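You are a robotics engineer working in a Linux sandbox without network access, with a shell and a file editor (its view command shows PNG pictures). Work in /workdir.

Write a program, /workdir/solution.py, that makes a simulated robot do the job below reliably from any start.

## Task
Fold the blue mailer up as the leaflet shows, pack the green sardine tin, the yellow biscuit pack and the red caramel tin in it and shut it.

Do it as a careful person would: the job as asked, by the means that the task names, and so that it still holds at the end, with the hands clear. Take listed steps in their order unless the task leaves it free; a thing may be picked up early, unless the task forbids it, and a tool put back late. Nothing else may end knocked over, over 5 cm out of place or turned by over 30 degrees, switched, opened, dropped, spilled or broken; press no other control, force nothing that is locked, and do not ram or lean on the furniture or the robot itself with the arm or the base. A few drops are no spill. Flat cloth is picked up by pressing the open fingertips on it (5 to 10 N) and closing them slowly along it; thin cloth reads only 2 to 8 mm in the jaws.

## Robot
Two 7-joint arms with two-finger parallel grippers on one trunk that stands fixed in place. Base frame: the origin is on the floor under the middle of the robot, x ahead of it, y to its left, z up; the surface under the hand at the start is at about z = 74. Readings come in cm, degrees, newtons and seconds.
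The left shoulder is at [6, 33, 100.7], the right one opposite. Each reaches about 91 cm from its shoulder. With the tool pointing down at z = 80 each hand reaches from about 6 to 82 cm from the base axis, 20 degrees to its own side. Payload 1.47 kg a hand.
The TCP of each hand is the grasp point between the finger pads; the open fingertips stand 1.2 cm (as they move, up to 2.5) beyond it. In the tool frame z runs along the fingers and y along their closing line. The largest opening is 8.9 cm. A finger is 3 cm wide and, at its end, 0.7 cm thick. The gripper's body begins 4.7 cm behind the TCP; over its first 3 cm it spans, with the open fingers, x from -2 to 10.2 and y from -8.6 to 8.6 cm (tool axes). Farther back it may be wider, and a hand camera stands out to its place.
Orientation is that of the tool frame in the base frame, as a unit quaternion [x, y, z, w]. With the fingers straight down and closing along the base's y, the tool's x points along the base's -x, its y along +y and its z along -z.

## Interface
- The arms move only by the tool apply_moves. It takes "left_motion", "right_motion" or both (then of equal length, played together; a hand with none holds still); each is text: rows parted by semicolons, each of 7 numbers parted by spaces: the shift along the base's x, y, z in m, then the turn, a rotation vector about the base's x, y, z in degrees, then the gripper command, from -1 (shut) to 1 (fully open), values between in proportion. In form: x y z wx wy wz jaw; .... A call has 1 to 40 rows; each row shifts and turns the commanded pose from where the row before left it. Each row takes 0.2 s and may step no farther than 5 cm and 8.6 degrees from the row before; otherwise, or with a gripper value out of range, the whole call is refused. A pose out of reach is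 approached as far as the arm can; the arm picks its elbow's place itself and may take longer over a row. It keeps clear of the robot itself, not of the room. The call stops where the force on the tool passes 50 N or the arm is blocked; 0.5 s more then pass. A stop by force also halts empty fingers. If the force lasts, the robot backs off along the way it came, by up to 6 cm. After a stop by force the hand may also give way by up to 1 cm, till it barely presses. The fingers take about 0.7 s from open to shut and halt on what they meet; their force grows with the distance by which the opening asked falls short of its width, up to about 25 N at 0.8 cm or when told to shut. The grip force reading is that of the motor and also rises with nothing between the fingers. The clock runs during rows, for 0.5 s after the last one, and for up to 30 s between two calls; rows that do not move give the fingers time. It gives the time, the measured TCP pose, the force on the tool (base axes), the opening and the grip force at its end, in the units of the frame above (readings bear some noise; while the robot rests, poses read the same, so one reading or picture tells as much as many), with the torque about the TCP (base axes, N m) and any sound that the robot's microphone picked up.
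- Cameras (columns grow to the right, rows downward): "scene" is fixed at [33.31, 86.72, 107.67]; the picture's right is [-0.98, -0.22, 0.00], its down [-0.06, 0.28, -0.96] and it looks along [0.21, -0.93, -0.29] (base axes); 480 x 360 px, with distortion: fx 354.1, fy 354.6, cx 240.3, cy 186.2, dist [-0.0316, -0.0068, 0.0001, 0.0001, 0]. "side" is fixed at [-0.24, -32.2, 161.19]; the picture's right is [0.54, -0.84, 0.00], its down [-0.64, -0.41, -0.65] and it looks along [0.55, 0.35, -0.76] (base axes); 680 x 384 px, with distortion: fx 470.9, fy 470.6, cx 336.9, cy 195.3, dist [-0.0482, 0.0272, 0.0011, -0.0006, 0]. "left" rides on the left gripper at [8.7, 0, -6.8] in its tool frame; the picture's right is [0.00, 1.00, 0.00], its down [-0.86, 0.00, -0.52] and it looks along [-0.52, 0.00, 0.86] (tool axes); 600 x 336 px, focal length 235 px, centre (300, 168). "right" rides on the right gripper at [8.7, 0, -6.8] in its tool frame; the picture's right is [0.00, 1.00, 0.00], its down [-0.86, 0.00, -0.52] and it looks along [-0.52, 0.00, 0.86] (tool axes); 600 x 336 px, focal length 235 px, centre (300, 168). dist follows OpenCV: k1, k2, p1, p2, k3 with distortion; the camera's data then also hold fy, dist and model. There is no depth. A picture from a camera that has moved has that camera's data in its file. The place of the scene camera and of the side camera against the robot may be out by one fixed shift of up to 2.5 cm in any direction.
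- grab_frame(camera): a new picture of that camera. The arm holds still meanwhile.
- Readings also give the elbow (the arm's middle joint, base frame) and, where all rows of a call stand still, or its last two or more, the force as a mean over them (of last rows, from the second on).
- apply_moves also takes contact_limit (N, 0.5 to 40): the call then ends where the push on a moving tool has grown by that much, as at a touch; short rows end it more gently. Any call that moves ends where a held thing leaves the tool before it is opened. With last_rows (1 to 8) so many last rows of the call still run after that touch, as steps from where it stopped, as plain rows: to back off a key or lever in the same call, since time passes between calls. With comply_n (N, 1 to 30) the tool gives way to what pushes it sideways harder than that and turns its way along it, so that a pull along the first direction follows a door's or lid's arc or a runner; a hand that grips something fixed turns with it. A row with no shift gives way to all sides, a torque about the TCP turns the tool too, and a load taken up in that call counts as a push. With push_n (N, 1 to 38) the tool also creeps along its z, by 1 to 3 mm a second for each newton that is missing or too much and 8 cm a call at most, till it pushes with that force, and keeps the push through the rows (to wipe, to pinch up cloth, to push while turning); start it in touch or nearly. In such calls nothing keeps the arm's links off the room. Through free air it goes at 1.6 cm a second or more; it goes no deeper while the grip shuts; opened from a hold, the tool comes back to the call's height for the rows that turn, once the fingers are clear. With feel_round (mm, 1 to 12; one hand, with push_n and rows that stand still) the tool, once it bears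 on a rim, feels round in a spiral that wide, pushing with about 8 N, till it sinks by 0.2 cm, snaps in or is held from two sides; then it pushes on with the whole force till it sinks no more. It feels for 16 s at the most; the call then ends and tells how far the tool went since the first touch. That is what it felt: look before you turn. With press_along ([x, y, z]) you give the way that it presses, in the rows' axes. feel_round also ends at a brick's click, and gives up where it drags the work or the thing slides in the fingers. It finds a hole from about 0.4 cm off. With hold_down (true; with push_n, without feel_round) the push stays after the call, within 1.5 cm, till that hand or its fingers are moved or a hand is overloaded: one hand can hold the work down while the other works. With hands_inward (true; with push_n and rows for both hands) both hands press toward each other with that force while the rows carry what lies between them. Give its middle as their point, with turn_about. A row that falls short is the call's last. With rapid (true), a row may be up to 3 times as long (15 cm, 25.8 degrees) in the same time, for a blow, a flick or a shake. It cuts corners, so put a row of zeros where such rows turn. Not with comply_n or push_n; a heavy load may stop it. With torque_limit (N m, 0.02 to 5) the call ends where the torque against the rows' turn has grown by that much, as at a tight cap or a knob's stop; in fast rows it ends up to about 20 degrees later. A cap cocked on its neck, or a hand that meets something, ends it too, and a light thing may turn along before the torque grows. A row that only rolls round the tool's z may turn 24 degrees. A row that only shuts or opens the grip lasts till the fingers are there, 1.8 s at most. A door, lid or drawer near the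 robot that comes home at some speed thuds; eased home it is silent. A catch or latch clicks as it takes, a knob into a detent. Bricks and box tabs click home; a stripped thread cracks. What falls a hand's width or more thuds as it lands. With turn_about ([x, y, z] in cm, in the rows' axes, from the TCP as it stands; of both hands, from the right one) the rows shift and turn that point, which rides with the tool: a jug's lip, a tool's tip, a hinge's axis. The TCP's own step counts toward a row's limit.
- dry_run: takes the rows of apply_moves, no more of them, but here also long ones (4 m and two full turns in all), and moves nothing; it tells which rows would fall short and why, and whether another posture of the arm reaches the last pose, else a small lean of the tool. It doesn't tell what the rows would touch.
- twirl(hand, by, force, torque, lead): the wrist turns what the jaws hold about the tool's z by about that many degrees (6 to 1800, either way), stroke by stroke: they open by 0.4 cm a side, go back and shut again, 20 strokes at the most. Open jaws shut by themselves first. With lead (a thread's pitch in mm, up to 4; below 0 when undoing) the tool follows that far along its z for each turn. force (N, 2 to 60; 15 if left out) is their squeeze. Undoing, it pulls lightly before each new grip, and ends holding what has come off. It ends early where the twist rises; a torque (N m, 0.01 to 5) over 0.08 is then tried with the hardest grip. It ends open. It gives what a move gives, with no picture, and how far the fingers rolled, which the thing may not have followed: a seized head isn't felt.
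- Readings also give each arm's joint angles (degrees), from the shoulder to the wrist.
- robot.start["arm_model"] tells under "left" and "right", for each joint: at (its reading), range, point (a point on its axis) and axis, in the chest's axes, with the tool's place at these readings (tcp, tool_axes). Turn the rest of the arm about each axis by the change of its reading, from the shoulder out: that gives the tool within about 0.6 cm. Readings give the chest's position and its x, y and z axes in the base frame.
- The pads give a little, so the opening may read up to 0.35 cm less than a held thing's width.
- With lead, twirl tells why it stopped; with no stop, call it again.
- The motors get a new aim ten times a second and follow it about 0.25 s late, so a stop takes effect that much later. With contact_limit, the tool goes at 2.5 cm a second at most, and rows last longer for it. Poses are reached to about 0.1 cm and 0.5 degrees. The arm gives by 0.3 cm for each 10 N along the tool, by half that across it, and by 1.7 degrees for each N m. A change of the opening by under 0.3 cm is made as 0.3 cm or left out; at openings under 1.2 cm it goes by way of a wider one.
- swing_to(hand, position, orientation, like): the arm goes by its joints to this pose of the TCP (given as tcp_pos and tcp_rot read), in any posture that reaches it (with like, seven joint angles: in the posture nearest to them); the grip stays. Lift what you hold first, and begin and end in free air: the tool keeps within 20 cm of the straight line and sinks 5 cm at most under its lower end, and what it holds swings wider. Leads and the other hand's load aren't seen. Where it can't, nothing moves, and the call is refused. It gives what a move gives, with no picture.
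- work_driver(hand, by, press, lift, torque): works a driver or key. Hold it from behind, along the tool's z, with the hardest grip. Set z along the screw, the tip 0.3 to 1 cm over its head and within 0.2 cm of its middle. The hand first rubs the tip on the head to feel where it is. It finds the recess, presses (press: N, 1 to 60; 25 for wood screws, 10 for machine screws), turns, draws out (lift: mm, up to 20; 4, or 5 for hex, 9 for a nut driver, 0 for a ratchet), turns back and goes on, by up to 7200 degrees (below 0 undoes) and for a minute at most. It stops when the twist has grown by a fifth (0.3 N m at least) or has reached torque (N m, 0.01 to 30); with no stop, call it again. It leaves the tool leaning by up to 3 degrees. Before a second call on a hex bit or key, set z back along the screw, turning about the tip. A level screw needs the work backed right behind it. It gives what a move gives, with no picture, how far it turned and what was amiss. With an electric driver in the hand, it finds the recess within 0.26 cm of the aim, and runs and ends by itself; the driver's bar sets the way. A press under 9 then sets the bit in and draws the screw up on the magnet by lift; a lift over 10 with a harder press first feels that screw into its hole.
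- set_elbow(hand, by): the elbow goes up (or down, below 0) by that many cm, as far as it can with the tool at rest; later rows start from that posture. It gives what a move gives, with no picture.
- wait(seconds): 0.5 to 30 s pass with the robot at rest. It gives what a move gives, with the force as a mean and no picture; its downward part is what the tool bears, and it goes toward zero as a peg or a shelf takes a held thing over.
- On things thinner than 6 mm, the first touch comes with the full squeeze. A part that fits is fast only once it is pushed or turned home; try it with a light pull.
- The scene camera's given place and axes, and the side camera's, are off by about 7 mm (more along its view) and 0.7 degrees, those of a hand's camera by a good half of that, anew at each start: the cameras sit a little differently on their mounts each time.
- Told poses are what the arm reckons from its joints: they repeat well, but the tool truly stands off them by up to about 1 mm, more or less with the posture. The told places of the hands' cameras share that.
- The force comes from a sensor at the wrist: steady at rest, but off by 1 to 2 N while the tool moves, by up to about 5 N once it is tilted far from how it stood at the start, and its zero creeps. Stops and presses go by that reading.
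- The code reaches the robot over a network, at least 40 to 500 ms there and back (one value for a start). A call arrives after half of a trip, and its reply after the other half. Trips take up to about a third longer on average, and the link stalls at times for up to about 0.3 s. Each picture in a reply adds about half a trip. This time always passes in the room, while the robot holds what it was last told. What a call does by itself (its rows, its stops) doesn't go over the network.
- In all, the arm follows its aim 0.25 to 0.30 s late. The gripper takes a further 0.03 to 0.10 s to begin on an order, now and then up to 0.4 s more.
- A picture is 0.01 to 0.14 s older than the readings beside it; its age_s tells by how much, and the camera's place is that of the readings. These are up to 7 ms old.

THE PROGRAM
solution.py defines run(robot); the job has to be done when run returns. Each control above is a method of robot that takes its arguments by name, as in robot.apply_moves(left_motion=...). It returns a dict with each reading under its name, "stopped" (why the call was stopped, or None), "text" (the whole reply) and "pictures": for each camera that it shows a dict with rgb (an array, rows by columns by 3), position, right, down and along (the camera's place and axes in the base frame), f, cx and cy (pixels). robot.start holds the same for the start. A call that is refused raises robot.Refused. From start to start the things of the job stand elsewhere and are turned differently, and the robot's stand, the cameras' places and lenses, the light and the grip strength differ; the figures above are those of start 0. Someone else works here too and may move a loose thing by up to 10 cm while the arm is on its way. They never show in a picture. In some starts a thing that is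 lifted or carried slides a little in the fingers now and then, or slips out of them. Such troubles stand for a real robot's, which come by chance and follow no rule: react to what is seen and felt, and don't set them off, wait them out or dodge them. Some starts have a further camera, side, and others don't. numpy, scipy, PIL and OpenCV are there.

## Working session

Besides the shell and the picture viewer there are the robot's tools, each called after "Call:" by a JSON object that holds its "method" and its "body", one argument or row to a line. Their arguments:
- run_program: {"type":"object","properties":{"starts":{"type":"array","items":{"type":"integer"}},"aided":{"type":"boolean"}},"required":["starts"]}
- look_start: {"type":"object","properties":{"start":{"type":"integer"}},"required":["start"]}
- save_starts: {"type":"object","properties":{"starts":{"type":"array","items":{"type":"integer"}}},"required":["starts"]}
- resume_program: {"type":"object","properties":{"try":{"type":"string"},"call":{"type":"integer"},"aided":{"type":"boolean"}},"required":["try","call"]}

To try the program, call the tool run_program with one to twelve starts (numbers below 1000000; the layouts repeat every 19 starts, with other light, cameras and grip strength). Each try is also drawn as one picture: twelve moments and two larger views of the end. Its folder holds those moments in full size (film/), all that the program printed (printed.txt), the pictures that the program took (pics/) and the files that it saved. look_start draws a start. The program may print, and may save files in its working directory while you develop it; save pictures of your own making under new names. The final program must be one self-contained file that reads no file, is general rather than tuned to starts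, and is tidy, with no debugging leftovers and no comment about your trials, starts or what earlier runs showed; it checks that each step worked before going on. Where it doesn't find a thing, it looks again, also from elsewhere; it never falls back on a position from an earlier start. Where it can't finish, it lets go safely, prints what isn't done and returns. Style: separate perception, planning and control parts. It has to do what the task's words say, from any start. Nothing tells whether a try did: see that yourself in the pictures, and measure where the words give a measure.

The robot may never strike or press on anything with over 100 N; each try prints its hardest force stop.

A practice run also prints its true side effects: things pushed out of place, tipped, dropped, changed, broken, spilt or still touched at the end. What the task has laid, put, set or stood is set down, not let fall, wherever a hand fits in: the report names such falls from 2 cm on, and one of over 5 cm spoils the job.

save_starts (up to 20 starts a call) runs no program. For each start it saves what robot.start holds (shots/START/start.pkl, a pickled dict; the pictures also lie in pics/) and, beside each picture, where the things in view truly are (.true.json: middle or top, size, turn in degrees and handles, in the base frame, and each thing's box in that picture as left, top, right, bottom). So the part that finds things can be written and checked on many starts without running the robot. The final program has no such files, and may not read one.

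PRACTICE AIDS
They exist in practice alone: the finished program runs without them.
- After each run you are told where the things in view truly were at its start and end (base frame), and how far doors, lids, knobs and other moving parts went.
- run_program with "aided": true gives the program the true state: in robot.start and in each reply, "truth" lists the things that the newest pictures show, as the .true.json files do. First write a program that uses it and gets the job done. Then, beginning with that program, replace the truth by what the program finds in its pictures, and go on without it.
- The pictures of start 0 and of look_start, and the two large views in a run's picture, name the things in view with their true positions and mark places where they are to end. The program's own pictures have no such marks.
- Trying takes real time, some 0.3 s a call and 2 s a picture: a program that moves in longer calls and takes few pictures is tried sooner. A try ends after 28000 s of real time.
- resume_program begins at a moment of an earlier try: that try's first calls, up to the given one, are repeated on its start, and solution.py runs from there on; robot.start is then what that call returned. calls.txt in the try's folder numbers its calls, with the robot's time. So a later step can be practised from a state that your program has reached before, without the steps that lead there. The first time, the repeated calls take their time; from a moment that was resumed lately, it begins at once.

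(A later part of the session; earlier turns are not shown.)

```bash
cd /workdir; cat src/4_control.py src/5_job.py
```

```text
# ======================================================================================================================
# Control
# ======================================================================================================================

class Trouble(Exception):
    """A step did not go as it should."""


class Slip(Trouble):
    """A thing has slipped out of the fingers."""


class Rig:
    """The robot, its latest readings, and what is known of the mailer."""

    def __init__(self, robot):
        self.robot, self.readings = robot, robot.start
        self.mailer = dict(FLAT, x=0.0, y=0.0, z=TABLE_HEIGHT, yaw=0.0)
        self.hands = {side: Hand(self, side) for side in SIDES}

    def call(self, control, **arguments):
        self.readings = getattr(self.robot, control)(**arguments)
        return self.readings

    def wait(self, seconds):
        self.call('wait', seconds=seconds)

    def view(self, camera):
        picture = self.robot.grab_frame(camera=camera)['pictures'][camera]
        return View(picture, self.hands[camera].mount) if camera in self.hands else View(picture)


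class Hand:
    """One arm with its gripper. Poses and forces are in its frame of the mailer unless they are called base."""

    def __init__(self, rig, side):
        self.rig, self.side = rig, side
        self.model = ArmModel(rig.robot.start, side)
        self.mount = np.zeros(6)
        self.base_aim = self.base_pose

    def reading(self, name):
        return self.rig.readings[f'{self.side}_{name}']

    @property
    def frame(self):
        return Frame(self.rig.mailer, self.side)

    @property
    def base_pose(self):
        rotation = Rotation.from_quat(self.reading('tcp_rot')).as_matrix()
        return Pose(vec(*self.reading('tcp_pos')), rotation, self.reading('grip_width'))

    @property
    def pose(self):
        return self.frame.to_local(self.base_pose)

    @property
    def aim(self):
        return self.frame.to_local(self.base_aim)

    @property
    def force(self):
        return vec(*self.reading('force')) @ self.frame.axes

    @property
    def joints(self):
        return np.radians(self.reading('joint angles'))

    def resync(self):
        self.base_aim = self.base_pose._replace(width=self.base_aim.width)

    def rows(self, base_poses, step, hold):
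        """For each row of a move through these poses, the pose that it ends in."""
        rows, start = [], self.base_aim
        for end in base_poses:
            count = steps_between(start, end, step, 8)
            rows += [between(start, end, k / count) for k in range(1, count)] + [end]
            start = end
        return rows + [start] * hold

    def play(self, rows, options):
        """Sends rows to the robot. Gives why it stopped, if it did, and how many rows it played."""
        lines = []
        for start, end in zip([self.base_aim] + rows, rows):
            turn = rot_vector(end.rotation @ start.rotation.T)
            jaw = np.clip(2 * end.width / OPEN - 1, -1, 1)
            lines.append(' '.join(f'{value:.6f}' for value in (*(end.position - start.position) / 100, *turn, jaw)))
        reply = self.rig.call('apply_moves', **{f'{self.side}_motion': ';'.join(lines)}, **options)
        stop_row = re.search(r'in row (\d+)', reply['stopped'] or '')
        played = int(stop_row[1]) if stop_row else len(rows)
        self.base_aim = rows[played - 1]
        shortfall = max(map(float, re.findall(r'short by (\d+\.?\d*)', reply['text'])), default=0)
        if reply['stopped'] or shortfall:
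            self.resync()
        if shortfall > 1:
            raise Trouble(f'the {self.side} arm cannot reach')
        return reply['stopped'], played

    def follow(self, base_poses, step=3.0, hold=0, laden=False, **options):
        """Moves through base poses in straight lines. Tells whether a contact limit ended the move."""
        rows = self.rows(base_poses, step, hold)
        while rows:
            stopped, played = self.play(rows[:40], options)
            if not stopped:
                rows = rows[played:]
            elif 'as much as was asked' in stopped:
                return True
            elif 'left the tool' not in stopped:
                raise Trouble(f'the {self.side} arm was stopped: {stopped}')
            elif laden:
                raise Slip(f'the {self.side} hand lost what it held')
            else:
                rows = self.rows(rows[played:] or rows[-1:], 1.1 * step, 0)
        return False

    def move(self, *poses, **options):
        return self.follow([self.frame.to_base(pose) for pose in poses], **options)

    def shift(self, by, width=None, **options):
        return self.move(shifted(self.aim, by, width), **options)

    def grip(self, width):
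        self.shift(np.zeros(3), width, hold=2)

    def rise(self, height=13, **options):
        self.shift(max(0, height - tips_of(self.aim)[2]) * UP, **options)

    def swing(self, *base_poses):
        """Goes by the joints to the first pose, in a posture that suits the others too. The grip stays."""
        first, joints = base_poses[0], self.model.posture(list(base_poses))[0]
        try:
            reply = self.rig.call('swing_to', hand=self.side, position=first.position.tolist(),
                                  orientation=Rotation.from_matrix(first.rotation).as_quat().tolist(),
                                  like=np.degrees(joints).tolist())
        except self.rig.robot.Refused as refusal:
            raise Trouble(f'the {self.side} arm cannot swing: {refusal}') from None
        self.base_aim = first._replace(width=self.base_aim.width)
        if reply['stopped']:
            self.resync()
            raise Trouble(f'the {self.side} arm was stopped: {reply["stopped"]}')

    def begin(self, path, then=()):
        """Swings to the first pose of a path and moves through the rest, in a posture that suits what follows."""
        self.swing(*map(self.frame.to_base, path + sketch(list(then))))
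        self.move(shifted(path[0], 0, path[1].width), *path[1:], step=4)

    def enter(self, path, then=()):
        """Takes up a path by way of the gate."""
        self.begin([at_gate(path[0])] + path, then)

    def leave(self):
        """Goes up clear of the walls and back to the gate."""
        self.rise()
        self.move(at_gate(self.aim), step=4)

    def park(self):
        self.swing(parking(self.side, self.rig.mailer))

    def touch(self, depth, force=3.0):
        """Goes down slowly till it meets something. Tells whether it did."""
        return self.shift(-depth * UP, step=0.3, contact_limit=force)

    def push_along(self, base_poses, force, **options):
        """Moves through level base poses while it pushes down with this force."""
        self.follow(base_poses, push_n=force, press_along=[0, 0, -1], **options)
        sag = vec(*self.reading('force')) * (0.06, 0.06, 0.03)
        self.base_aim = self.base_aim._replace(position=self.base_pose.position - sag)

    def bear(self, force, slide=np.zeros(3)):
        """Pushes down with this force, and keeps the push till the hand is moved again."""
        self.push_along([self.frame.to_base(shifted(self.aim, slide))], force, step=0.2, hold=3, hold_down=True)

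    def pin(self, force, braced=np.zeros(3)):
        """Presses what lies under the fingers on the table. The arm's own give is taken out, but for a bracing force."""
        if not self.touch(2.5, 4):
            raise Trouble('there is no table under the mailer')
        self.bear(force, 0.02 * force * unit((self.model.shoulder - self.base_aim.position) @ self.frame.axes * (1, 1, 0)))
        self.bear(force, 0.065 * (self.force - braced) * (1, 1, 0))

    def slide(self, way, lift=0.15, force=0):
        """Takes the mailer along a way of states, held in the jaws or, with a force, under the fingertips."""
        held, raised = self.aim, shifted(self.aim, lift * UP)
        poses = [Frame(state, self.side).to_base(raised) for state in way]
        if force:
            self.push_along(poses[:1] * 3 + poses, force, step=0.8)
        else:
            self.follow(poses + [Frame(way[-1], self.side).to_base(held)], step=1.6)
        self.rig.mailer = way[-1]

    def pry(self, pry):
        """Bends a flat panel up by its free edge, keeping the push on that edge steady. Ends beside the edge."""
        hover, normal = pry_pose(pry, 0, -0.7, 0.8), heading(pry.normal)
        self.move(hover, step=1.5)
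        zero, depth, met = self.force, pry.push / 11, False
        table = 0.8 + (self.pose.position - hover.position)[2] if self.touch(1.3) else 0.05
        for angle in pry.angles:
            self.move(pry_pose(pry, angle, depth, table + 0.03 * pry.push * min(1, angle / 6)), step=0.3)
            outward = pry_turn(pry, angle) @ normal
            push = (self.force - zero) @ outward
            if met and push < 0.25 * pry.push:
                break
            met = met or push > 0.4 * pry.push
            if met and angle:
                depth += np.clip((pry.push - push) / 11, -0.3, 0.3)
        self.shift((depth + 0.8) * outward + 0.7 * normal)

    def press_home(self):
        """Pushes down in small steps till the tabs click. Tells whether they did."""
        for depth in (0.9,) + 7 * (0.3,):
            self.shift(-depth * UP, step=0.3, hold=1)
            if 'click' in self.rig.readings['text']:
                return True
            if self.force[2] > 33:
                break
        return False


# ======================================================================================================================
# The job
# ======================================================================================================================

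def attempts(aim, count=3):
    """Counts the tries at something; the caller breaks off once it has worked."""
    yield from range(count)
    raise Trouble(f'could not {aim}')


class Job:
    def __init__(self, robot):
        self.rig = Rig(robot)
        self.left, self.right = self.rig.hands['left'], self.rig.hands['right']
        self.site = None

    # ---- Looking ----

    def accept(self, views, expected):
        """Takes over what the views show of the mailer, if they show it well. `expected` names creases in doubt."""
        fit = track_mailer(views, {**self.rig.mailer, **expected}, list(expected))
        if fit.share > 0.5 and fit.support > 30:
            self.rig.mailer = fit.state
            return True
        return False

    def look(self, hand, expected=None):
        """Finds from beside the mailer how it stands and is folded."""
        views = []
        for lookout in map(hand.frame.to_base, lookouts()):
            if hand.model.posture([lookout])[1] > 3:
                hand.swing(lookout)
                views.append(self.rig.view(hand.side))
                if self.accept(views, expected or {}):
                    return
        raise Trouble('the mailer cannot be made out')

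    def glance(self, hand, expected):
        """Looks from where the hand is, and from beside the mailer only if that doesn't do."""
        if not self.accept([self.rig.view(hand.side)], expected):
            hand.rise()
            self.look(hand, expected)

    def angle(self, crease):
        return self.rig.mailer[crease]

    def height(self, panel):
        """How high a panel reaches above the table."""
        return MAILER.rim(self.rig.mailer)[MAILER.owners == MAILER.names.index(panel), 2].max() - self.rig.mailer['z']

    def survey(self):
        rig = self.rig
        rig.mailer = find_mailer([View(picture) for picture in rig.robot.start['pictures'].values()], rig.mailer)
        self.right.park()
        for hand in (self.left, self.right):
            views = []
            for pose in survey_poses(hand.model, rig.mailer) + [parking(hand.side, rig.mailer)]:
                hand.swing(pose)
                views.append(rig.view(hand.side))
            fit = refine(MAILER, rig.mailer, views, dict(x=2, y=2, yaw=5), calibrate=True)
            rig.mailer, hand.mount = fit.state, fit.mount
        self.site = Site({side: hand.model for side, hand in rig.hands.items()}, rig.mailer, self.find_goods(views),
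                         find_table_edge(views, rig.mailer))

    def find_goods(self, views):
        goods = {}
        for good in GOODS:
            t = D['T'][good.name]
            goods[good] = dict(x=t['centre'][0], y=t['centre'][1], z=75, yaw=t['yaw'])
        return goods

    # ---- Holding and moving the mailer ----

    def way_to(self, stage):
        """The way to the stage's station; empty if the mailer stands there."""
        station = self.site.station(stage, self.rig.mailer)
        if station is None:
            raise Trouble('there is no place where the arms reach the mailer')
        return [] if station is self.rig.mailer else self.site.way(self.rig.mailer, station)

    def bring_blank(self):
        """Slides the flat blank under the left fingertips to where it is folded."""
        for _ in attempts('slide the blank into place', 4):
            self.look(self.left)
            way = self.way_to(FLAT_STAGE)
            if not way:
                break
            self.right.swing(parking('right', min(way, key=lambda state: state['y'])))
            spot = floor_press('drag')
            self.left.begin(from_above(spot), [self.left.frame.to_local(Frame(way[-1], 'left').to_base(spot))])
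            self.left.touch(2.5, 4)
            self.left.slide(way, lift=0, force=14)
            self.left.rise()

    def is_at(self, hand, pose, within):
        return np.linalg.norm((tips_of(hand.pose) - tips_of(pose))[:2]) < within

    def hold(self, hand, path, stage):
        """Takes the mailer by a wall, brings it to the stage's station and holds it down. The other hand has looked."""
        other = self.rig.hands[OTHER[hand.side]]
        for _ in attempts('take hold of the mailer'):
            hand.enter(path()[:2])
            hand.move(*path()[2:], step=1.5, hold=2)
            if self.carry(hand, stage):
                hand.bear(10)
            self.look(other)
            if self.is_at(hand, path()[-1], 1.5):
                break
            self.let_go(hand)
            self.look(hand)

    def carry(self, hand, stage):
        way = self.way_to(stage)
        if way:
            other = self.rig.hands[OTHER[hand.side]]
            other.swing(parking(other.side, min(way, key=lambda state: SIDES[other.side] * state['y'])))
            hand.slide(way)
        return True

    def let_go(self, hand):
        hand.grip(4)
        hand.leave()

    # ---- Folding ----

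    def pry_up(self, hand, pry, expected, panel, height, then=()):
        """Pries a panel till it rests this high above the table."""
        for _ in attempts(f'lift the {panel} off the table', 4):
            if self.height(panel) > height:
                break
            if tips_of(hand.aim)[2] > 12:
                hand.enter(pry_outline(pry)[:1], pry_outline(pry) + list(then))
            hand.pry(pry)
            self.glance(hand, expected)

    def fold_front_wall(self):
        left, right = self.left, self.right
        spot = floor_press('front')
        for _ in attempts('pin the blank down'):
            self.bring_blank()
            left.begin(from_above(spot))
            left.pin(28, braced=6 * Y)
            self.look(right)
            if self.is_at(left, spot, 2):
                break
            left.rise()
        top = 143
        for _ in attempts('fold the front wall up'):
            entry, arc, out = front_fold(top)
            self.pry_up(right, PRY_FRONT, {'front': 12}, 'front', 1.1, entry + arc)
            if tips_of(right.aim)[2] > 12:
                right.enter([shifted(entry[0], 9 * UP)], entry + arc)
            right.move(*entry)
            right.move(*arc, step=1)
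            self.rig.wait(15)
            right.move(*out)
            right.leave()
            self.look(right, {'front': 86})
            if self.angle('front') > 75:
                break
            top += 5 * (self.angle('front') > 45)
        left.leave()

    def fold_back_wall(self):
        left, right = self.left, self.right
        for _ in attempts('fold the back wall up'):
            right.enter(from_above(floor_press('back')))
            right.pin(20)
            self.look(left)
            if self.is_at(right, floor_press('back'), 3):
                self.pry_up(left, PRY_BACK, {'back': 9}, 'left wing', 1.9)
                left.leave()
                left.enter([lid_shovel(0, 22)], [lid_shovel(angle) for angle in range(0, 147, 7)])
                left.move(lid_shovel(0), step=1.5)
                left.move(*map(lid_shovel, [*range(6, 85, 6), *range(78, 29, -6)]), step=2)
                right.rise()
                right.begin(from_above(floor_press('side')))
                right.pin(25)
                left.move(*map(lid_shovel, np.linspace(30, 146, 19)), step=2)
                self.rig.wait(15)
                left.move(*map(lid_shovel, np.linspace(146, 80, 11)), step=2)
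                left.move(lid_shovel(80, 24))
                left.move(at_gate(left.aim))
                self.look(left, {'back': 73})
            right.leave()
            if self.angle('back') > 60:
                break
            self.look(right)

    def fold_ears(self, hand):
        ears = {-1: f'{hand.side} front ear', 1: f'{hand.side} back ear'}
        for attempt in attempts(f'fold the {hand.side} ears in'):
            for end in (end for end, ear in ears.items() if self.angle(ear) < 65):
                entry, arc, out = ear_fold(end, 142 + 6 * attempt)
                if tips_of(hand.aim)[2] > 12:
                    hand.enter(entry, arc)
                else:
                    hand.move(*entry)
                hand.move(*arc, step=1.2)
                self.rig.wait(3)
                hand.move(*out, step=1.5)
            hand.move(fingers_at((20, 0, 6), EAR_ATTITUDE), at_gate(hand.aim))
            self.look(hand, dict.fromkeys(ears.values(), 80))
            if min(map(self.angle, ears.values())) > 65:
                break

    def raise_side(self, hand):
        outer, inner = f'{hand.side} outer wall', f'{hand.side} inner wall'
        entry, lift, out = side_raise()
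        for _ in attempts(f'raise the {hand.side} side'):
            self.pry_up(hand, PRY_SIDE, {inner: 18}, inner, 1.5, entry + lift)
            if tips_of(hand.aim)[2] > 12:
                hand.enter(entry[:1], entry + lift)
            hand.move(*entry)
            hand.move(*lift, step=1)
            hand.move(*out)
            self.look(hand, {outer: 27, inner: 20})
            if self.height(inner) > 6:
                break

    def prepare_side(self, hand, stage):
        """Folds one side's ears in and raises its wall part way, while the other hand holds the front wall."""
        holder = self.rig.hands[OTHER[hand.side]]
        self.hold(holder, lambda: front_hold(self.angle('front')), stage)
        self.fold_ears(hand)
        self.raise_side(hand)

    def prepare_right_side(self):
        self.prepare_side(self.right, RIGHT_STAGE)
        self.let_go(self.left)

    def prepare_left_side(self):
        self.prepare_side(self.left, LEFT_STAGE)

    def lock_side(self, hand):
        """Rolls a raised side over the ears and presses its tabs into the floor."""
        walls = [f'{hand.side} {part}' for part in ('outer wall', 'wall top', 'inner wall')]
        entry, roll, down = side_roll()
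        hand.enter(entry, roll)
        hand.move(*roll[:-8], step=1.3)
        hand.move(*roll[-8:], step=0.6)
        hand.move(*down, step=0.6)
        for _ in attempts(f'lock the {hand.side} wall'):
            hand.grip(0.8)
            if hand.press_home():
                break
            hand.move(down[-1], step=0.6)
        self.rig.mailer.update(zip(walls, (90, 79, 101)), front=89, back=89)
        self.rig.mailer.update({f'{hand.side} {end} ear': 90 for end in ('front', 'back')})
        hand.grip(4)

    def lock_right_side(self):
        left, right = self.left, self.right
        if self.way_to(LOCK_STAGE):
            self.carry(right, LOCK_STAGE)
            right.bear(10)
            self.look(left)
        back = self.angle('back')
        left.enter([ear_press(back, 7), ear_press(back, 1.2)])
        left.touch(2.5)
        left.move(*(ear_press(angle, -0.25) for angle in np.linspace(back, 90, 7)), step=0.4)
        left.bear(15)
        self.let_go(right)
        self.look(right, {'back': 87, 'front': 86})
        self.lock_side(right)
        right.rise()

    def lock_left_side(self):
        left, right = self.left, self.right
        right.move(*wall_hold(), hold=3)
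        right.bear(8)
        left.leave()
        self.look(left)
        self.lock_side(left)
        left.leave()
        self.look(left)

    def fold_wing(self, hand):
        wing, top = f'{hand.side} wing', 180
        for _ in attempts(f'fold the {wing} in'):
            entry, arc, out = wing_fold(top)
            hand.enter(entry, arc)
            hand.move(*arc, step=1.2)
            self.rig.wait(2)
            hand.move(*out, step=1.5)
            hand.move(at_gate(hand.aim))
            self.look(hand, {wing: 91})
            if self.angle(wing) > 89:
                break
            top += 6

    def fold_left_wing(self):
        self.fold_wing(self.left)

    def steps(self):
        return [self.survey, self.fold_front_wall, self.fold_back_wall, self.prepare_right_side, self.prepare_left_side,
                self.lock_right_side, self.lock_left_side, self.fold_left_wing]


def run(robot):
    for step in Job(robot).steps():
        step()
```

```bash
cd /workdir; cat dev/harness.py dev/truth.py dev/env.py dev/data.py dev/show.py; cat dev/steps.py
```

```text
# ---- development harness ----
import pickle, time, traceback, sys
LOG = open('log.txt', 'w')
D = dict(n=0, seen={}, T={}, t0=time.time(), last={})
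def log(*a): print(*a, file=LOG); LOG.flush()
def fm(v, n=1): return '(' + ','.join(('%.*f' % (n, x)).replace('0.', '.') if abs(x) < 1 else '%.*f' % (n, x) for x in v) + ')'
def note(r):
    D['seen'] = {t['name']: t for t in r.get('truth', [])}; D['T'].update(D['seen'])
def changes():
    st = true_state(D['seen']); out = []
    for k, v in SHORT.items():
        if k in st and abs(st[k] - D['last'].get(k, 0)) > 1.6: out.append('%s=%.0f' % (v, st[k])); D['last'][k] = st[k]
    m = D['seen'].get('blue mailer')
    if m:
        b = vec(*m['centre'], m['yaw'] / 4, m['tilt'] / 4)
        if abs(b - D.get('box', 0)).max() > .26: D['box'] = b; out.append('box%s y%.0f t%.0f' % (fm(m['centre']), m['yaw'], m['tilt']))
    for g in GOODS:
        t = D['seen'].get(g.name)
        if t and 'rig' in D:
            b = vec(*t['centre'], t['tilt'] / 8)
            if abs(b - D.get(g.name, b * 0)).max() > .3:
                if g.name in D:
                    f = Frame(D['rig'].mailer, 'right'); out.append('%s%s y%.0f t%.0f' % (g.name.split()[1][:3], fm((b[:3] - f.origin) @ f.axes), (t['yaw'] - D['rig'].mailer['yaw']) % 180, t['tilt']))
                D[g.name] = b
    return ' '.join(out)
def caller():
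    f = sys._getframe(2)
    while f and not isinstance(f.f_locals.get('self'), Job): f = f.f_back
    return '%s:%d' % (f.f_code.co_name, f.f_lineno) if f else ''
_call = Rig.call
def call(self, control, **a):
    D['rig'] = self
    try: r = _call(self, control, **a)
    except self.robot.Refused as e: log('  REFUSED', control, str(e)[:200]); raise
    D['n'] += 1; note(r)
    side = a.get('hand') or next((s for s in SIDES if s + '_motion' in a), None)
    t = ''
    for s, h in self.hands.items():
        if s == side:
            t = ' %s:%s f%s' % (s[0], fm(tips_of(h.pose)), fm(h.force, 0)) + (' q%s' % np.round(h.reading('joint angles')).astype(int).tolist() if control == 'swing_to' else ' w%.2f' % h.pose.width if h.pose.width < 8.8 else '') + t
        elif np.linalg.norm(h.force) > 3.5: t += ' %s:f%s' % (s[0], fm(h.force, 0))
    extra = [l.replace('the force on the tool changed by as much as was asked', 'TOUCH').split('; the commanded')[0].replace('out of reach, approached as far as the arm can', 'REACH') for l in r['text'].split('\n') if l and not any(l.startswith(k) for k in ('clock', 'left_', 'right_', 'chest', 'left joints', 'right joints', 'truth', 'stops so far'))]
    log('#%d %s%s | %s %s' % (D['n'], caller(), t.replace(', ', ','), changes(), '!! ' + ' / '.join(extra) if extra else ''))
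    return r
Rig.call = call
def view(self, camera):
    r = self.robot.grab_frame(camera=camera); D['n'] += 1; note(r)
    c = r['pictures'][camera]; mount = self.hands[camera].mount if camera in self.hands else np.zeros(6)
    cv2.imwrite('p%03d_%s.png' % (D['n'], camera), c['rgb'][..., ::-1])
    pickle.dump(dict({k: v for k, v in c.items() if k != 'rgb'}, truth=dict(D['T']), fresh=list(D['seen']), mount=mount, mailer=dict(self.mailer), by=caller(), hands={s: tuple(h.base_pose) for s, h in self.hands.items()}), open('p%03d_%s.pkl' % (D['n'], camera), 'wb'))
    ch = changes()
    if ch: log('#%d pic | %s' % (D['n'], ch))
    return View(c, mount)
Rig.view = view
_track = track_mailer
def track_mailer(views, state, doubts):
    t0 = time.process_time(); fit = _track(views, state, doubts); tr = true_state(D['seen']); t = ''
    pickle.dump((state, doubts, len(views), fit.state), open('t%03d.pkl' % D['n'], 'wb'))
    if 'x' in tr:
        d = (place_of(fit.state) - place_of(tr)) @ rot_z(tr['yaw'])
        t = 'err%s %.1f ' % (fm(d[:2], 2), wrap(fit.state['yaw'] - tr['yaw'])) + ' '.join('%s %.0f/%.0f' % (SHORT[k], fit.state[k], tr[k]) for k in SHORT if k in tr and (k in doubts or abs(fit.state[k] - tr[k]) > 5))
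    log('   fit#%d %s share %.2f n%d %s (%.1fs)' % (D['n'], caller(), fit.share, fit.support, t, time.process_time() - t0))
    return fit
class Resumed:
    def __init__(s, robot, start): s.__dict__.update(robot=robot, start={**start, **robot.start})
    def __getattr__(s, k): return getattr(s.robot, k)
def checkpoint(job, name):
    rig = job.rig
    data = {k: v for k, v in vars(job).items() if not isinstance(v, (Rig, Hand, Site))}
    site = job.site and (job.site.near, job.site.far, tuple(job.site.board), {g.name: v for g, v in job.site.goods.items()})
    pickle.dump(dict(job=plain(data), site=site, mailer=rig.mailer, hands={s: (h.mount, tuple(h.base_aim)) for s, h in rig.hands.items()}, start={k: rig.robot.start[k] for k in ('arm_model', 'chest position')}, n=D['n']), open('ck_%s.pkl' % name, 'wb'))
    log('==== %s at #%d t=%.0f real=%.0f' % (name, D['n'], rig.readings['clock'], time.time() - D['t0']))
def plain(data): return {k: ('T', type(v).__name__, tuple(v)) if hasattr(v, '_fields') else v for k, v in data.items()}
def run(robot):
    note(robot.start)
    ck = pickle.load(open(RESUME[0] + '/ck_%s.pkl' % RESUME[1], 'rb')) if RESUME else None
    job = Job(Resumed(robot, ck['start']) if ck else robot)
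    if ck:
        vars(job).update({k: globals()[v[1]](*v[2]) if isinstance(v, tuple) and v[:1] == ('T',) else v for k, v in ck['job'].items()}); job.rig.mailer = ck['mailer']; D['n'] = ck['n']
        if ck['site']:
            job.site = S = Site.__new__(Site); S.models = {s: h.model for s, h in job.rig.hands.items()}; S.near, S.far = ck['site'][:2]; S.board = Block(*ck['site'][2]); S.goods = {g: ck['site'][3][g.name] for g in GOODS if g.name in ck['site'][3]}
        for s, h in job.rig.hands.items(): h.mount, h.base_aim = ck['hands'][s][0], Pose(*ck['hands'][s][1])
    steps = job.steps(); names = [s.__name__ for s in steps]
    try:
        for step in steps[names.index(RESUME[1]) if ck else 0:]:
            checkpoint(job, step.__name__)
            if step.__name__ == UNTIL: break
            step()
        else: checkpoint(job, 'end')
    except Trouble as e:
        log('TROUBLE', e); print('TROUBLE', e)
        for c in ('scene', 'left', 'right'): job.rig.view(c)
    except Exception: log(traceback.format_exc()[-1500:])
NAMES = {'front wall': 'front', 'back wall': 'back', 'lid': 'lid', 'tuck flap': 'tuck'}
for _s in SIDES:
    NAMES.update({f'{_s} {k}': f'{_s} {k}' for k in ('front ear', 'back ear', 'outer wall', 'wall top', 'inner wall')})
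    NAMES[f'{_s} lid wing'] = f'{_s} wing'
SHORT = {'front': 'F', 'back': 'B', 'lid': 'L', 'tuck': 'T'}
for _s in SIDES:
    SHORT.update({f'{_s} {k}': _s[0] + v for k, v in (('front ear', 'fe'), ('back ear', 'be'), ('outer wall', 'o'), ('wall top', 't'), ('inner wall', 'i'), ('wing', 'w'))})
def true_state(seen):
    st = {v: seen['blue mailer ' + k]['now'] for k, v in NAMES.items() if 'blue mailer ' + k in seen}
    P, Q = [], []
    for n, q in (('back wall', (0, 6.65)), ('front wall', (0, -6.65)), ('right outer wall', (10.82, 0)), ('left outer wall', (-10.82, 0))):
        if 'blue mailer ' + n in seen: P.append(seen['blue mailer ' + n]['pivot'][:2]); Q.append(q)
    m = seen.get('blue mailer')
    if m: P.append(m['centre'][:2]); Q.append((0, 0))
    if not P: return st
    p = np.array(P) @ [1, 1j]; q = np.array(Q) @ [1, 1j]
    e = ((p - p.mean()) * np.conj(q - q.mean())).sum()
    for n, sg in (('back wall', 1), ('front wall', -1), ('right outer wall', 1j), ('left outer wall', -1j)):
        if 'blue mailer ' + n in seen: e += 30 * sg * (np.array(seen['blue mailer ' + n]['axis'][:2]) @ [1, 1j])
    if m: e += 30 * np.exp(1j * np.radians(m['yaw']))
    e /= abs(e); o = p.mean() - e * q.mean()
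    st.update(x=o.real, y=o.imag, z=74.0, yaw=np.degrees(np.angle(e)))
    return st
def overlay(shape, state, view, scale=2, img=None):
    if img is None: img = cv2.resize(np.uint8(255 * (view.rgb / 255) ** .7)[..., ::-1], None, fx=scale, fy=scale, interpolation=cv2.INTER_CUBIC)
    m = cv2.resize(silhouette(shape, state, view) * 255, None, fx=scale, fy=scale)
    cv2.drawContours(img, cv2.findContours(np.uint8(m > 127), cv2.RETR_LIST, cv2.CHAIN_APPROX_NONE)[0], -1, (255, 255, 255), 1)
    c = Contour(shape, state, view, 4)
    if len(c.chosen):
        for p, r in zip(c.found, c.misses(*shape.frames(state))):
            cv2.circle(img, tuple(np.int32((p + .5) * scale)), 2, (0, 255, 0) if abs(r) < 1.5 else (0, 0, 255), -1)
    return img
import sys, glob, time
sys.path.insert(0,'/workdir/dev')
for _f in sorted(glob.glob('/workdir/src/*.py'))+['/workdir/dev/truth.py','/workdir/dev/data.py']:
    exec(compile(open(_f).read(),_f,'exec'))
np.set_printoptions(precision=2,suppress=True,linewidth=200)
import pickle, json, glob, cv2, numpy as np
def shot(s):
    d=pickle.load(open(f'/workdir/shots/{s}/start.pkl','rb')); T={}
    for c in d['pictures']:
        T.update({t['name']:t for t in json.load(open(f'/workdir/shots/{s}/pics/000_{c}.true.json'))['things']})
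    return d,T
def runpic(f):
    c=pickle.load(open(f[:-4]+'.pkl','rb')); c['rgb']=cv2.imread(f[:-4]+'.png')[...,::-1]
    return c,c.get('truth')
def runviews(run,pat='p*'):
    out=[]
    for f in sorted(glob.glob(run+'/'+pat+'.png')):
        c,T=runpic(f); v=View(c,c.get('mount',np.zeros(6))); v.info=c; v.name=f.split('/')[-1][:-4]; out.append(v)
    return out
def err(st,tr,keys=()):
    d=(place_of(st)-place_of(tr))@rot_z(tr['yaw'])
    return np.r_[d[:2],wrap(st['yaw']-tr['yaw']),[st[k]-tr[k] for k in keys]]
import sys,glob,cv2,numpy as np
# show.py run scale cols names...
import os
if os.path.exists('/workdir/pics/a.png'): os.remove('/workdir/pics/a.png')
run=sorted(glob.glob('/workdir/runs/*'))[-1] if sys.argv[1]=='-' else glob.glob('/workdir/runs/%03d_*'%int(sys.argv[1]))[0]
sc=float(sys.argv[2]); cols=int(sys.argv[3]); ims=[]
names=sys.argv[4:]
fs=[]
if not names: fs=sorted(glob.glob(run+'/p[0-9]*.png'))
for n in names:
    fs+=sorted(glob.glob(run+'/p%03d_*.png'%int(n))) if n.isdigit() else sorted(glob.glob(run+'/'+n))
for f in fs:
    im=cv2.imread(f); im=cv2.resize(im,None,fx=sc,fy=sc,interpolation=cv2.INTER_CUBIC if sc>1 else cv2.INTER_AREA)
    cv2.putText(im,f.split('/')[-1][:-4],(5,20),0,.6,(0,0,255),2); ims.append(im)
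H=max(i.shape[0] for i in ims);W=max(i.shape[1] for i in ims)
ims=[cv2.copyMakeBorder(i,0,H-i.shape[0],0,W-i.shape[1],0) for i in ims]
while len(ims)%cols: ims.append(ims[0]*0)
cv2.imwrite('/workdir/pics/a.png',np.vstack([np.hstack(ims[i:i+cols]) for i in range(0,len(ims),cols)]))

def yaw_of(g): return np.degrees(np.arctan2(g.B[1, 0], g.B[0, 0]))
def swivel(g, by):
    "left finger pushes the left panel's edge"
    sg = np.sign(by); h = 'left'
    start = V(-23.3, sg * 8.0, 0); pivot = V(14.5, 6, 0)
    g.go(h, g.G(start + V(0, 0, 1.2), 0), 6)
    g.play('touch', contact_limit=3, step=.3, left=g.shift(h, (0, 0, -2.5)))
    z = g.tip(h)[2] + .03
    c = V(-23.3, sg * 6.85, z)
    g.play('swivel', step=1, left=[g.G(c, 0)] + [g.G(pivot + rz(a) @ (c - pivot), a) for a in np.linspace(0, by, 8)[1:]])
    g.play('up', left=g.up(h, 8))

def drag(g, h, x, y):
    d = V(x, y, 74) - g.O
    g.go(h, g.G((0, 4, 1.5), 0), 6)
    g.play('touch', contact_limit=4, step=.4, **{h: g.shift(h, (0, 0, -2.5))})
    p, R = g.cmd[h]
    g.play('drag', push_n=14, press_along=[0, 0, -1], step=.7, **{h: [(p, R, 0)] * 3 + [(p + d + unit(d) * .6, R, 0)]})
    g.play('up', **{h: g.up(h, 10)})

def hinge_pt(theta, r, off):
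    "outward distance from the hinge and height of a point r along a panel and off behind its mid-plane"
    return r * cosd(theta) + off * sind(theta), .15 + r * sind(theta) - off * cosd(theta)



def turn_about(axis, deg): return Rot.from_rotvec(V(*axis) * deg, degrees=True).as_matrix()
def force(g, h): return g.B.T @ np.array(g.last[h + '_force'])
def park(g, h):
    s = 1 if h == 'left' else -1
    g.play('park^', step=4, **{h: g.up(h, 16)})
    g.swing(h, (V(38, 50 * s if s > 0 else -22, 100), DOWN @ rz(180), g.w[h]))

def pry(g, h, edge, az, cam, hinge_az, r, angles, push, name, w=8.87, gap=.7, lean=3, z=10):
    "pad against the panel's edge at 'edge' (X,Y); az: outward normal of the edge; r: distance to the hinge"
    out = V(cosd(az), sind(az), 0); e = V(*edge, 0); rad = V(cosd(hinge_az), sind(hinge_az), 0)
    pt = V(0, w / 2 * np.sign(down(cam)[:, 1] @ out), 0)
    if z: g.travel(h, g.G(e + gap * out + V(0, 0, .8), cam, az, lean, w, pt), z)
    else: g.play('go^', **{h: g.G(e + gap * out + V(0, 0, .8), cam, az, lean, w, pt)})
    zero = force(g, h)
    g.play('touch^', contact_limit=3, step=.3, **{h: g.shift(h, (0, 0, -2))})
    z0 = g.tip(h, pt)[2]; give = push / 11; s = ''; ok = True; met = False
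    for th in angles:
        T = turn_about(np.cross(rad, V(0, 0, 1)), th)
        g.play('^', step=.3, **{h: g.G(e - r * rad + T @ (r * rad - give * out) + V(0, 0, z0 + .03 * push * min(1, th / 6)), cam, az, lean, w, pt)})
        f = T.T @ (force(g, h) - zero); A = f @ out
        s += ' %d:%.0f A%.1f N%.1f' % (th, g.ang(name), A, -f[2])
        if met and A < .25 * push: ok = False; break
        met = met or A > .4 * push
        if met: give += np.clip((push - A) / 11, -.3, .3) * (th > 0)
    g.play('off', **{h: g.shift(h, T @ out * (give + .8) + out * .7)})
    log('  pry', name, 'z0 %.2f give %.2f' % (z0, give), s)
    return ok and met

def fold_front(g):
    h = 'left'; X = -6.5
    g.go('right', g.G((0, 0, 1.5), 90, 0, 35), 10); g.press('right', 28, (0, 6, 0))
    g.see()
    for k in range(3):
        if pry(g, h, (X, -14.15), 270, 180, 270, 7.5, (0, 4, 8, 12, 16, 20, 25, 30, 35), 11, 'F', z=0 if k else 10): break
        g.see()
    else: raise Halt
    g.see()
    def edge(th, over, r, w, lean=20):
        d, z = hinge_pt(th, r, .15)
        return g.G((X, -6.65 - d, z), 180, 270, lean, w, (0, -w / 2, -over))
    g.play('under^', left=[g.G((X, -15.3, 3), 180, 270, 20, 5, (0, -2.5, 0)), g.G((X, -15.2, .45), 180, 270, 20, 5, (0, -2.5, 0))])
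    g.play('sweep', step=1, left=[edge(th, .6 + (th - 8) / 32, 7.15, 5 - (th - 8) / 25) for th in range(8, 71, 5)])
    if g.ang('F') < 50: raise Halt
    g.play('grip', step=.5, hold=2, left=[pinch_front(g, 70, 1.5), pinch_front(g, 70)])
    park(g, 'right')
def pinch_front(g, th, w=0, X=-6.5):
    d, z = hinge_pt(th, 4.8, 0)
    return g.G((X, -6.65 - d, z), 180, 270, 90 - th, w)

def carry(g, h, x, y, yaw=-90):
    "moves the blank by the held wall"
    p, R = g.cmd[h]; O1 = V(x, y, 74); d = (yaw - yaw_of(g) + 180) % 360 - 180
    way = [(g.O + (O1 - g.O) * t + rz(d * t) @ (p - g.O) + V(0, 0, .15), rz(d * t) @ R, g.w[h]) for t in (0, .25, .5, .75, 1)]
    way.append((way[-1][0] - V(0, 0, .15),) + way[-1][1:])
    g.O = O1; g.B = rz(yaw)
    g.play('carry', step=1.5, turn=4, **{h: way})

def axes(z, y):
    z = unit(z); y = unit(y - (y @ z) * z)
    return np.c_[np.cross(y, z), y, z]
def lid_push(g, th, X=-12.6, side=-1):
    u, n, l = V(0, cosd(th), sind(th)), V(0, -sind(th), cosd(th)), V(-1, 0, 0)
    e, a, w = np.interp(th, (0, 60), (36, 0)), np.interp(th, (0, 80), (0, 28)), np.interp(th, (20, 70), (8.87, 1.6))
    R = axes(-(cosd(e) * (cosd(a) * l + sind(a) * u) + sind(e) * n), side * n)
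    return g.tcp(V(X, 6.65, .15) + 16.5 * u + np.interp(th, (0, 30), (.8, -.15)) * n, R, w, (0, -side * w / 2, 0))
def pry_back(g):
    h = 'left'
    g.go('right', g.G((3, 0, 1.5), 180, 0, 25), 12); g.press('right', 20)
    g.see()
    for k in range(3):
        if pry(g, h, (-12, 25.85), 108.4, 18.4, 90, 19.2, (0, 3, 7, 12, 18, 25, 33, 42), 6, 'B', z=0 if k else 14): break
        g.see()
    else: raise Halt
def sweep_back(g, side=-1, top=146):
    h = 'left'; g.see()
    at = lambda th, X=-12.6: lid_push(g, th, X, side)
    g.go(h, at(0, -22), 20, 'go^', then=[at(th) for th in range(0, 141, 20)])
    g.play('in', step=1.5, left=at(0))
    g.play('sweep', step=2, left=[at(th) for th in range(6, 85, 6)])
    if g.ang('B') < 50: raise Halt
    g.play('back', step=2, left=[at(th) for th in range(78, 29, -6)])
    g.go('right', g.G((22.5, 0, 1.5), 0, w=8.87), 14); g.press('right', 25)
    g.see()
    g.play('over', step=2, left=[at(th) for th in np.linspace(30, top, 19)[1:]])
    g.robot.wait(seconds=15); g.n += 1
    g.play('back', step=2, left=[at(th) for th in np.linspace(top, 80, 11)[1:]])
    g.play('out', left=[at(80, -24)])

def hold_front(g, h, X, cam):
    g.go(h, g.G((X * 4, -8, 20), cam, w=5), 14, 'go^')
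    g.play('go^', **{h: g.G((X, -7.4, 10), cam, w=5)})
    g.play('down^', **{h: g.G((X, -7.4, 4.6), cam, w=5)})
    g.play('pinch', hold=2, **{h: [g.G((X, -6.65, 4.6), cam, w=2.5), g.G((X, -6.65, 4.6), cam, w=0)]})
def bear(g, h, n=10):
    g.play('bear', hold=4, push_n=n, hold_down=True, press_along=[0, 0, -1], **{h: g.shift(h, (0, 0, 0))})

def ear_pose(g, m, k, al, rho, z=1.7, off=0):
    "m: +1 right, -1 left; k: +1 back, -1 front"
    t, n = V(cosd(al), -k * sind(al), 0), V(sind(al), k * cosd(al), 0)
    c = V(10.5, k * (6.65 + (.5 if k > 0 else 0)), z) + rho * t + n * (.15 + off + .37 * abs(n[0]) + 1.6 * abs(n[1]))
    return g.G(c, 270, 0, 55, 0, m=m)
def fold_ears(g, h, m, top=142):
    for k in (-1, 1):
        arc = [ear_pose(g, m, k, al, np.interp(al, (80, 135), (4.3, 4.9))) for al in np.linspace(0, top, 13)]
        if k < 0: g.go(h, ear_pose(g, m, k, 0, 4.3, off=2), 12, 'go^', then=arc)
        else: g.play('round^', **{h: [g.G((19.5, 0, 2.5), 270, 0, 55, m=m), ear_pose(g, m, k, 0, 9, 2.5, 2), ear_pose(g, m, k, 0, 4.3, off=2)]})
        g.play('ear', step=1.2, **{h: arc})
        g.robot.wait(seconds=3); g.n += 1
        g.play('out', step=1.5, **{h: [arc[-3], arc[-5], g.G((15, k * 2, 2), 270, 0, 55, m=m)]})

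def wall_pose(g, m, a, bc, r, lean, w):
    "leading fingertip on the inner wall's outer face"
    psi = a + bc; u = lambda d: V(cosd(d), 0, sind(d))
    n = u(psi - 90)
    P = V(10.82, 0, .15) + 7.51 * u(a) + .69 * u(a + bc / 2) + r * u(psi) + .15 * n
    lead = u(180 - lean)
    sg = np.sign(down(270)[0, 1]) * -1
    return g.G(P, 270, 0, lean, w, (0, sg * (w / 2 + (.65 if lead @ n < 0 else 0)), 0), m=m)
def raise_side(g, h, m):
    nm = 'r' if m > 0 else 'l'
    for k in range(3):
        if pry(g, h, (26.35 * m, 0), 90 - 90 * m, 270, 90 - 90 * m, 7.7, (0, 6, 13, 20, 28, 37, 47, 58), 8, nm + 'i', w=7, lean=4, z=0 if k else 6): break
        g.see()
    else: raise Halt
    u = lambda d: V(cosd(d), 0, sind(d))
    def tip(a, bc, r, lean, w=5): return g.G(V(10.82, 0, .15) + 8.2 * u(a) + r * u(a + bc) + .15 * u(a + bc - 90), 270, 0, lean, w, (0, -SG * w / 2, 0), m=m)
    g.play('under^', **{h: [tip(0, 30, 10, 20), tip(0, 7, 8.6, 40)]})
    g.play('in', step=1, **{h: [tip(0, 8, 6.5, 40), tip(0, 18, 5.3, 40), tip(0, 35, 4.5, 40)]})
    g.play('lift', step=1, **{h: [tip(a, 40, 4.3, max(0, 40 - a)) for a in range(10, 81, 10)]})
    g.play('up', **{h: [tip(60, 30, 5, 0), g.G((18, 0, 18), 270, w=5, m=m)]})
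SG = -np.sign(down(270)[0, 1])
def roll_side(g, h, m):
    g.play('behind', **{h: [g.up(h, 18), g.G((25, 0, 17), 270, 0, 20, m=m), g.G((25, 0, 7), 270, 0, 45, m=m)]})
    g.play('sweep', step=1.5, **{h: [wall_pose(g, m, a, min(45, a - 10), 5.0, 45 - (a - 30) / 4, 8.87 * np.clip((a - 45) / 45, 0, 1)) for a in range(30, 91, 10)]})
    g.play('fold', step=1.2, **{h: [wall_pose(g, m, 91, bc, 5.6, np.interp(bc, (45, 90), (30, 20)), 8.87) for bc in range(60, 91, 15)]})
    for bcs in ((100, 110, 120), (130, 140, 150), (160, 170)):
        way = []
        for bc in bcs:
            r = np.interp(bc, (90, 150), (5.6, 4.4)); lean = np.interp(bc, (90, 140), (20, 0))
            w = min(8.87, (1.0 + r * sind(bc) + np.interp(bc, (90, 125), (1.8, 0))) / cosd(lean))
            way.append(wall_pose(g, m, 90, bc, r, lean, w))
        g.play('roll', step=1, hold=1, **{h: way})
    g.play('down', step=.6, **{h: [g.G((10.45, 0, 3.2), 270, w=1.5, m=m), g.G((10.45, 0, 1.1), 270, w=1.5, m=m)]})
    g.play('snug', hold=3, **{h: g.shift(h, (0, 0, 0), .8)})
    for z in (.9, .3, .3, .3, .3, .3, .3, .3):
        g.play('press', step=.3, hold=1, **{h: g.shift(h, (0, 0, -z))})
        if 'click' in g.last['text'] or g.last[h + '_force'][2] > 33: break
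    else: raise Halt

def press_ears(g, h, m, n=15):
    at = lambda th, dz=0: g.G((10.9, 6.65 - 3.2 * sind(th) + 7.15 * cosd(th) - .33 - 3.25, .15 + 7.0 * sind(th) + 3.2 * cosd(th) + dz), 0, w=6.5, m=m)
    g.go(h, at(72, 1.2), 12, 'go^')
    g.play('touch', contact_limit=3, step=.3, **{h: g.shift(h, (0, 0, -2))})
    g.play('drag', step=.4, **{h: [at(th, -.25) for th in range(72, 91, 3)]})
    bear(g, h, n)
def let_go(g, h, z=12):
    g.play('open^', hold=2, **{h: g.shift(h, (0, 0, 0), 4)})
    g.play('up', **{h: g.up(h, z)})

def hold_wall(g, h, m):
    g.go(h, g.G((10.47, -2.5, 10), 270, w=4, m=m), 12, 'go^')
    g.play('hold', hold=3, **{h: [g.G((10.47, -2.5, 4.2), 270, w=4, m=m), g.G((10.47, -2.5, 4.2), 270, w=0, m=m)]}); bear(g, h, 8)
def tuck_pose(g, m, th, w, X=5.2):
    t = V(0, -sind(th), cosd(th)); z = V(-m, 0, 0)
    return g.tcp(V(m * X, 6.85, 20.6) + 4.2 * t, axes(z, np.cross(z, t)), w)
def fold_tuck(g, h, m, top=112):
    arc = [tuck_pose(g, m, th, 1.0) for th in np.linspace(0, top, 15)]
    g.play('clear^', **{h: [g.up(h, 14), g.G((22, -3, 20), 270, w=5, m=m)]})
    g.swing(h, tuck_pose(g, m, 0, 5, 20), arc)
    g.play('in', hold=2, **{h: [tuck_pose(g, m, 0, 5), arc[0]]})
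    g.play('tuck', **{h: arc})
    g.play('out', **{h: [tuck_pose(g, m, 70, 3), tuck_pose(g, m, 70, 3, 20)]})
def wing_pose(g, m, al, rho, off=0):
    t, n = V(cosd(al), -sind(al), 0), V(sind(al), cosd(al), 0)
    c = V(9.7, 6.85, 15) + rho * t + n * (.15 + off + .17 * abs(n[0]) + 1.6 * abs(n[1]))
    return g.G(c, 270, 0, 75, 0, m=m)
def fold_wing(g, h, m, top=180):
    arc = [wing_pose(g, m, al, np.interp(al, (0, 80, 150), (5, 4.5, 5.4))) for al in np.linspace(0, top, 19)]
    g.swing(h, wing_pose(g, m, 0, 12, 2.5), arc)
    g.play('in^', **{h: wing_pose(g, m, 0, 5, 2.5)})
    g.play('wing', step=1.2, **{h: arc})
    g.robot.wait(seconds=3); g.n += 1
    g.play('out', step=1.5, **{h: arc[-2:8:-2] + [wing_pose(g, m, 90, 4.5, 10)]})

def wing_pose(g, m, al, rho=5.4, off=0, z=13.4, dz=0):
    "closed fingertips against the wing's outer face"
    t, n = V(m * cosd(al), -sind(al), 0), V(m * sind(al), cosd(al), 0)
    R = rx(np.interp(al, (20, 130), (0, 32))) @ ry(m * 12) @ down(270)
    c = V(m * 9.7, 6.85, z + dz) + rho * t + n * (.15 + off + 1.6 * abs(n @ R[:, 0]) + .65 * abs(n @ R[:, 1]))
    return g.tcp(c, R, 0)
def fold_wing(g, h, m, top=170, dbg=False):
    arc = [wing_pose(g, m, al, np.interp(al, (0, 60, 150), (5.2, 4.6, 5.0))) for al in np.linspace(0, top, 19)]
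    hover = wing_pose(g, m, 0, 6.5, 2.5, dz=9)
    g.travel(h, hover, 20, via=[(m * 20, 0, 23)])
    g.play('in', **{h: wing_pose(g, m, 0, 5.2, 2.5)})
    for i in range(0, 19, 3) if dbg else (): g.play('wing', step=1.2, **{h: arc[i:i + 3]})
    if not dbg: g.play('wing', step=1.2, **{h: arc})
    g.play('out', step=1.5, **{h: arc[-2:9:-2] + [wing_pose(g, m, 85, 4.5, 2), wing_pose(g, m, 70, 4.5, 8, dz=6)]})

GOODS = {'car': ('red caramel tin', 5.5), 'bis': ('yellow biscuit pack', 5.0), 'sar': ('green sardine tin', 5.6)}
def item(g, k):
    t = g.T[GOODS[k][0]]
    return g.B.T @ (V(*t['centre']) - g.O), (t['yaw'] - yaw_of(g)) % 180
def goods(g): log('   ', *['%s %s %.0f' % (k, fm(item(g, k)[0]), item(g, k)[1]) for k in GOODS if GOODS[k][0] in g.seen])
def rim_pose(g, m, z): return g.G((10.3, 0, z), 0, 0, 18, 8.0, (-1.6, 0, 0), m=m)
def press_rim(g, h, m, n=15):
    g.travel(h, rim_pose(g, m, 9.2), 12, via=[(m * 20, -2, 16)])
    g.play('touch', contact_limit=3, step=.3, **{h: g.shift(h, (0, 0, -2))})
    bear(g, h, n)
def pick(g, k, h='right'):
    c, yaw = item(g, k); w = GOODS[k][1]
    cam = min((yaw + 180, yaw + 360, yaw), key=lambda a: abs(a - 285))
    at = lambda z, w: g.G((c[0], c[1], z), cam, w=w)
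    g.travel(h, at(11, w + 2), 11, via=[(20, -4, 13)]); g.pic(h)
    g.play('down^', **{h: at(c[2] - .3, w + 2)})
    g.play('grip', hold=4, **{h: at(c[2] - .3, w - .5)})
    f0 = force(g, h)
    g.play('lift', hold=3, **{h: at(c[2] + 1, w - .5)})
    log('   w', g.last[h + '_grip_width'], 'F', g.last[h + '_finger_force']); g.pic(h)
def place(g, k, X, Y, h='right'):
    w = GOODS[k][1]
    at = lambda x, y, z, d=-.5: g.G((x, y, z), 270, w=w + d)
    g.travel(h, at(X, -2.5, 10.5), 10, via=[(20, -4, 11.5)])
    g.play('over^', **{h: at(X, Y, 10.5)}); g.pic(h)
    g.play('lower', step=2, contact_limit=4, **{h: at(X, Y, 2)})
    g.play('touch', step=.3, contact_limit=2.5, **{h: at(X, Y, .5)})
    g.play('open^', hold=3, **{h: g.shift(h, (0, 0, .1), w + .7)})
    g.play('up', **{h: g.shift(h, (0, 0, 3))}); goods(g)
def slide(g, k, to, off, h='right'):
    c, _ = item(g, k); a = c * V(1, 1, 0) + V(*off, 0); d = V(*to, 0) - c * V(1, 1, 0)
    g.play('above^', hold=2, **{h: [g.shift(h, (0, 0, 0), 0), g.G(a + V(0, 0, 3.5), 270)]})
    g.play('touch', step=.3, contact_limit=3, **{h: g.shift(h, (0, 0, -2))})
    g.play('slide', step=.5, push_n=5, press_along=[0, 0, -1], **{h: [g.shift(h, (0, 0, 0))] * 2 + [g.shift(h, d)]})
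    g.play('up', **{h: g.shift(h, (0, 0, 2))}); goods(g)

def rim_pose(g, m, z): return g.G((10.0, 0, z), 0, 0, 18, 8.0, (-1.6, 0, 0), m=m)
def along(a): return V(0, -sind(a), cosd(a))
def outward(a): return V(0, cosd(a), sind(a))
HINGE = V(0, 6.65, 7.65)
def tuck_pose(g, m, th, roll, w, X=6.0):
    z = V(-m, 0, 0); x = -along(roll)
    return g.tcp(HINGE + V(m * X, .15, 12.95) + 4.0 * along(th), np.c_[x, np.cross(z, x), z], w)
def fold_tuck(g, h, m, top=116):
    arc = [tuck_pose(g, m, th, th + 17, 1.3) for th in np.linspace(13, top, 14)]
    g.play('clear^', **{h: [g.up(h, 14), g.G((24, -6, 20), 270, w=4.5, m=m)]})
    g.swing(h, tuck_pose(g, m, 0, 30, 4.5, 20), arc)
    g.play('in', **{h: [tuck_pose(g, m, 0, 30, 4.5), tuck_pose(g, m, 0, 30, 4.5), arc[0], arc[0]]})
    g.play('tuck', **{h: arc[:7]})
    g.play('tuck', **{h: arc[7:]})
    g.pic('scene')
    g.play('out', **{h: arc[-2:6:-1] + [tuck_pose(g, m, 58, 62, 4)] * 2 + [tuck_pose(g, m, 58, 62, 4, 20)]})
def straddle(g, lam, T, lean, slack=0, rho=3.8, X=0):
    "front fingertip on the tuck, rear fingertip on the lid"
    front = HINGE + V(X, 0, 0) + 12.95 * along(lam) + rho * along(lam + T) + .15 * outward(lam + T)
    R = rx(lean) @ down(180); back = rx(lean) @ V(0, 1, 0)
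    gap = (.15 - (front - HINGE) @ outward(lam)) / (back @ outward(lam))
    corner = (HINGE + 12.95 * along(lam) - front) @ back + .3
    w = min(8.87, max(gap, corner) + slack)
    return g.tcp(front, R, w, (0, -np.sign(R[:, 1] @ back) * w / 2, 0))
def lid_press(g, lam, s, lean=0, w=8.87, X=0):
    R = rx(lean) @ down(180)
    return g.tcp(HINGE + V(X, 0, 0) + s * along(lam) + .15 * outward(lam), R, w, (0, np.sign(R[1, 1]) * w / 2, 0))
def shut(g, h='left'):
    path = [(0, 25, 0, 4), (0, 55, 0, 2.8), (2, 70, 0, 2), (5, 85, 0, 1.6), (10, 98, 0, 1), (20, 108, 0, .3), (30, 113, 0, 0), (40, 116, 3, 0), (50, 116, 8, 0), (56, 116, 11, 0), (62, 115, 14, 0), (68, 108, 17, 0)]
    way = [straddle(g, *p) for p in path]
    g.play('up^', **{h: g.G((-18, -3, 27), 180, w=7)})
    g.play('over', **{h: [g.G((0, 4, 28), 180, w=7), way[0]]})
    for i in range(1, len(way), 2): g.play('shut', step=1, contact_limit=14, **{h: way[i:i + 2]}); g.pic('scene'); log('     ', g.state(), round(way[i][2], 1)); assert not g.last['stopped'] or 'left the tool' in g.last['stopped']
    g.play('free', step=1, **{h: [lid_press(g, 69, 7.2, 8, 7.5), lid_press(g, 70, 7.2)]})
    for lam in (76, 82, 87, 90, 92): g.play('home', step=.5, **{h: lid_press(g, lam, 7.2)})
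    g.see()
    g.play('off', step=1, **{h: g.shift(h, (0, 0, 5))})
    g.see()
```

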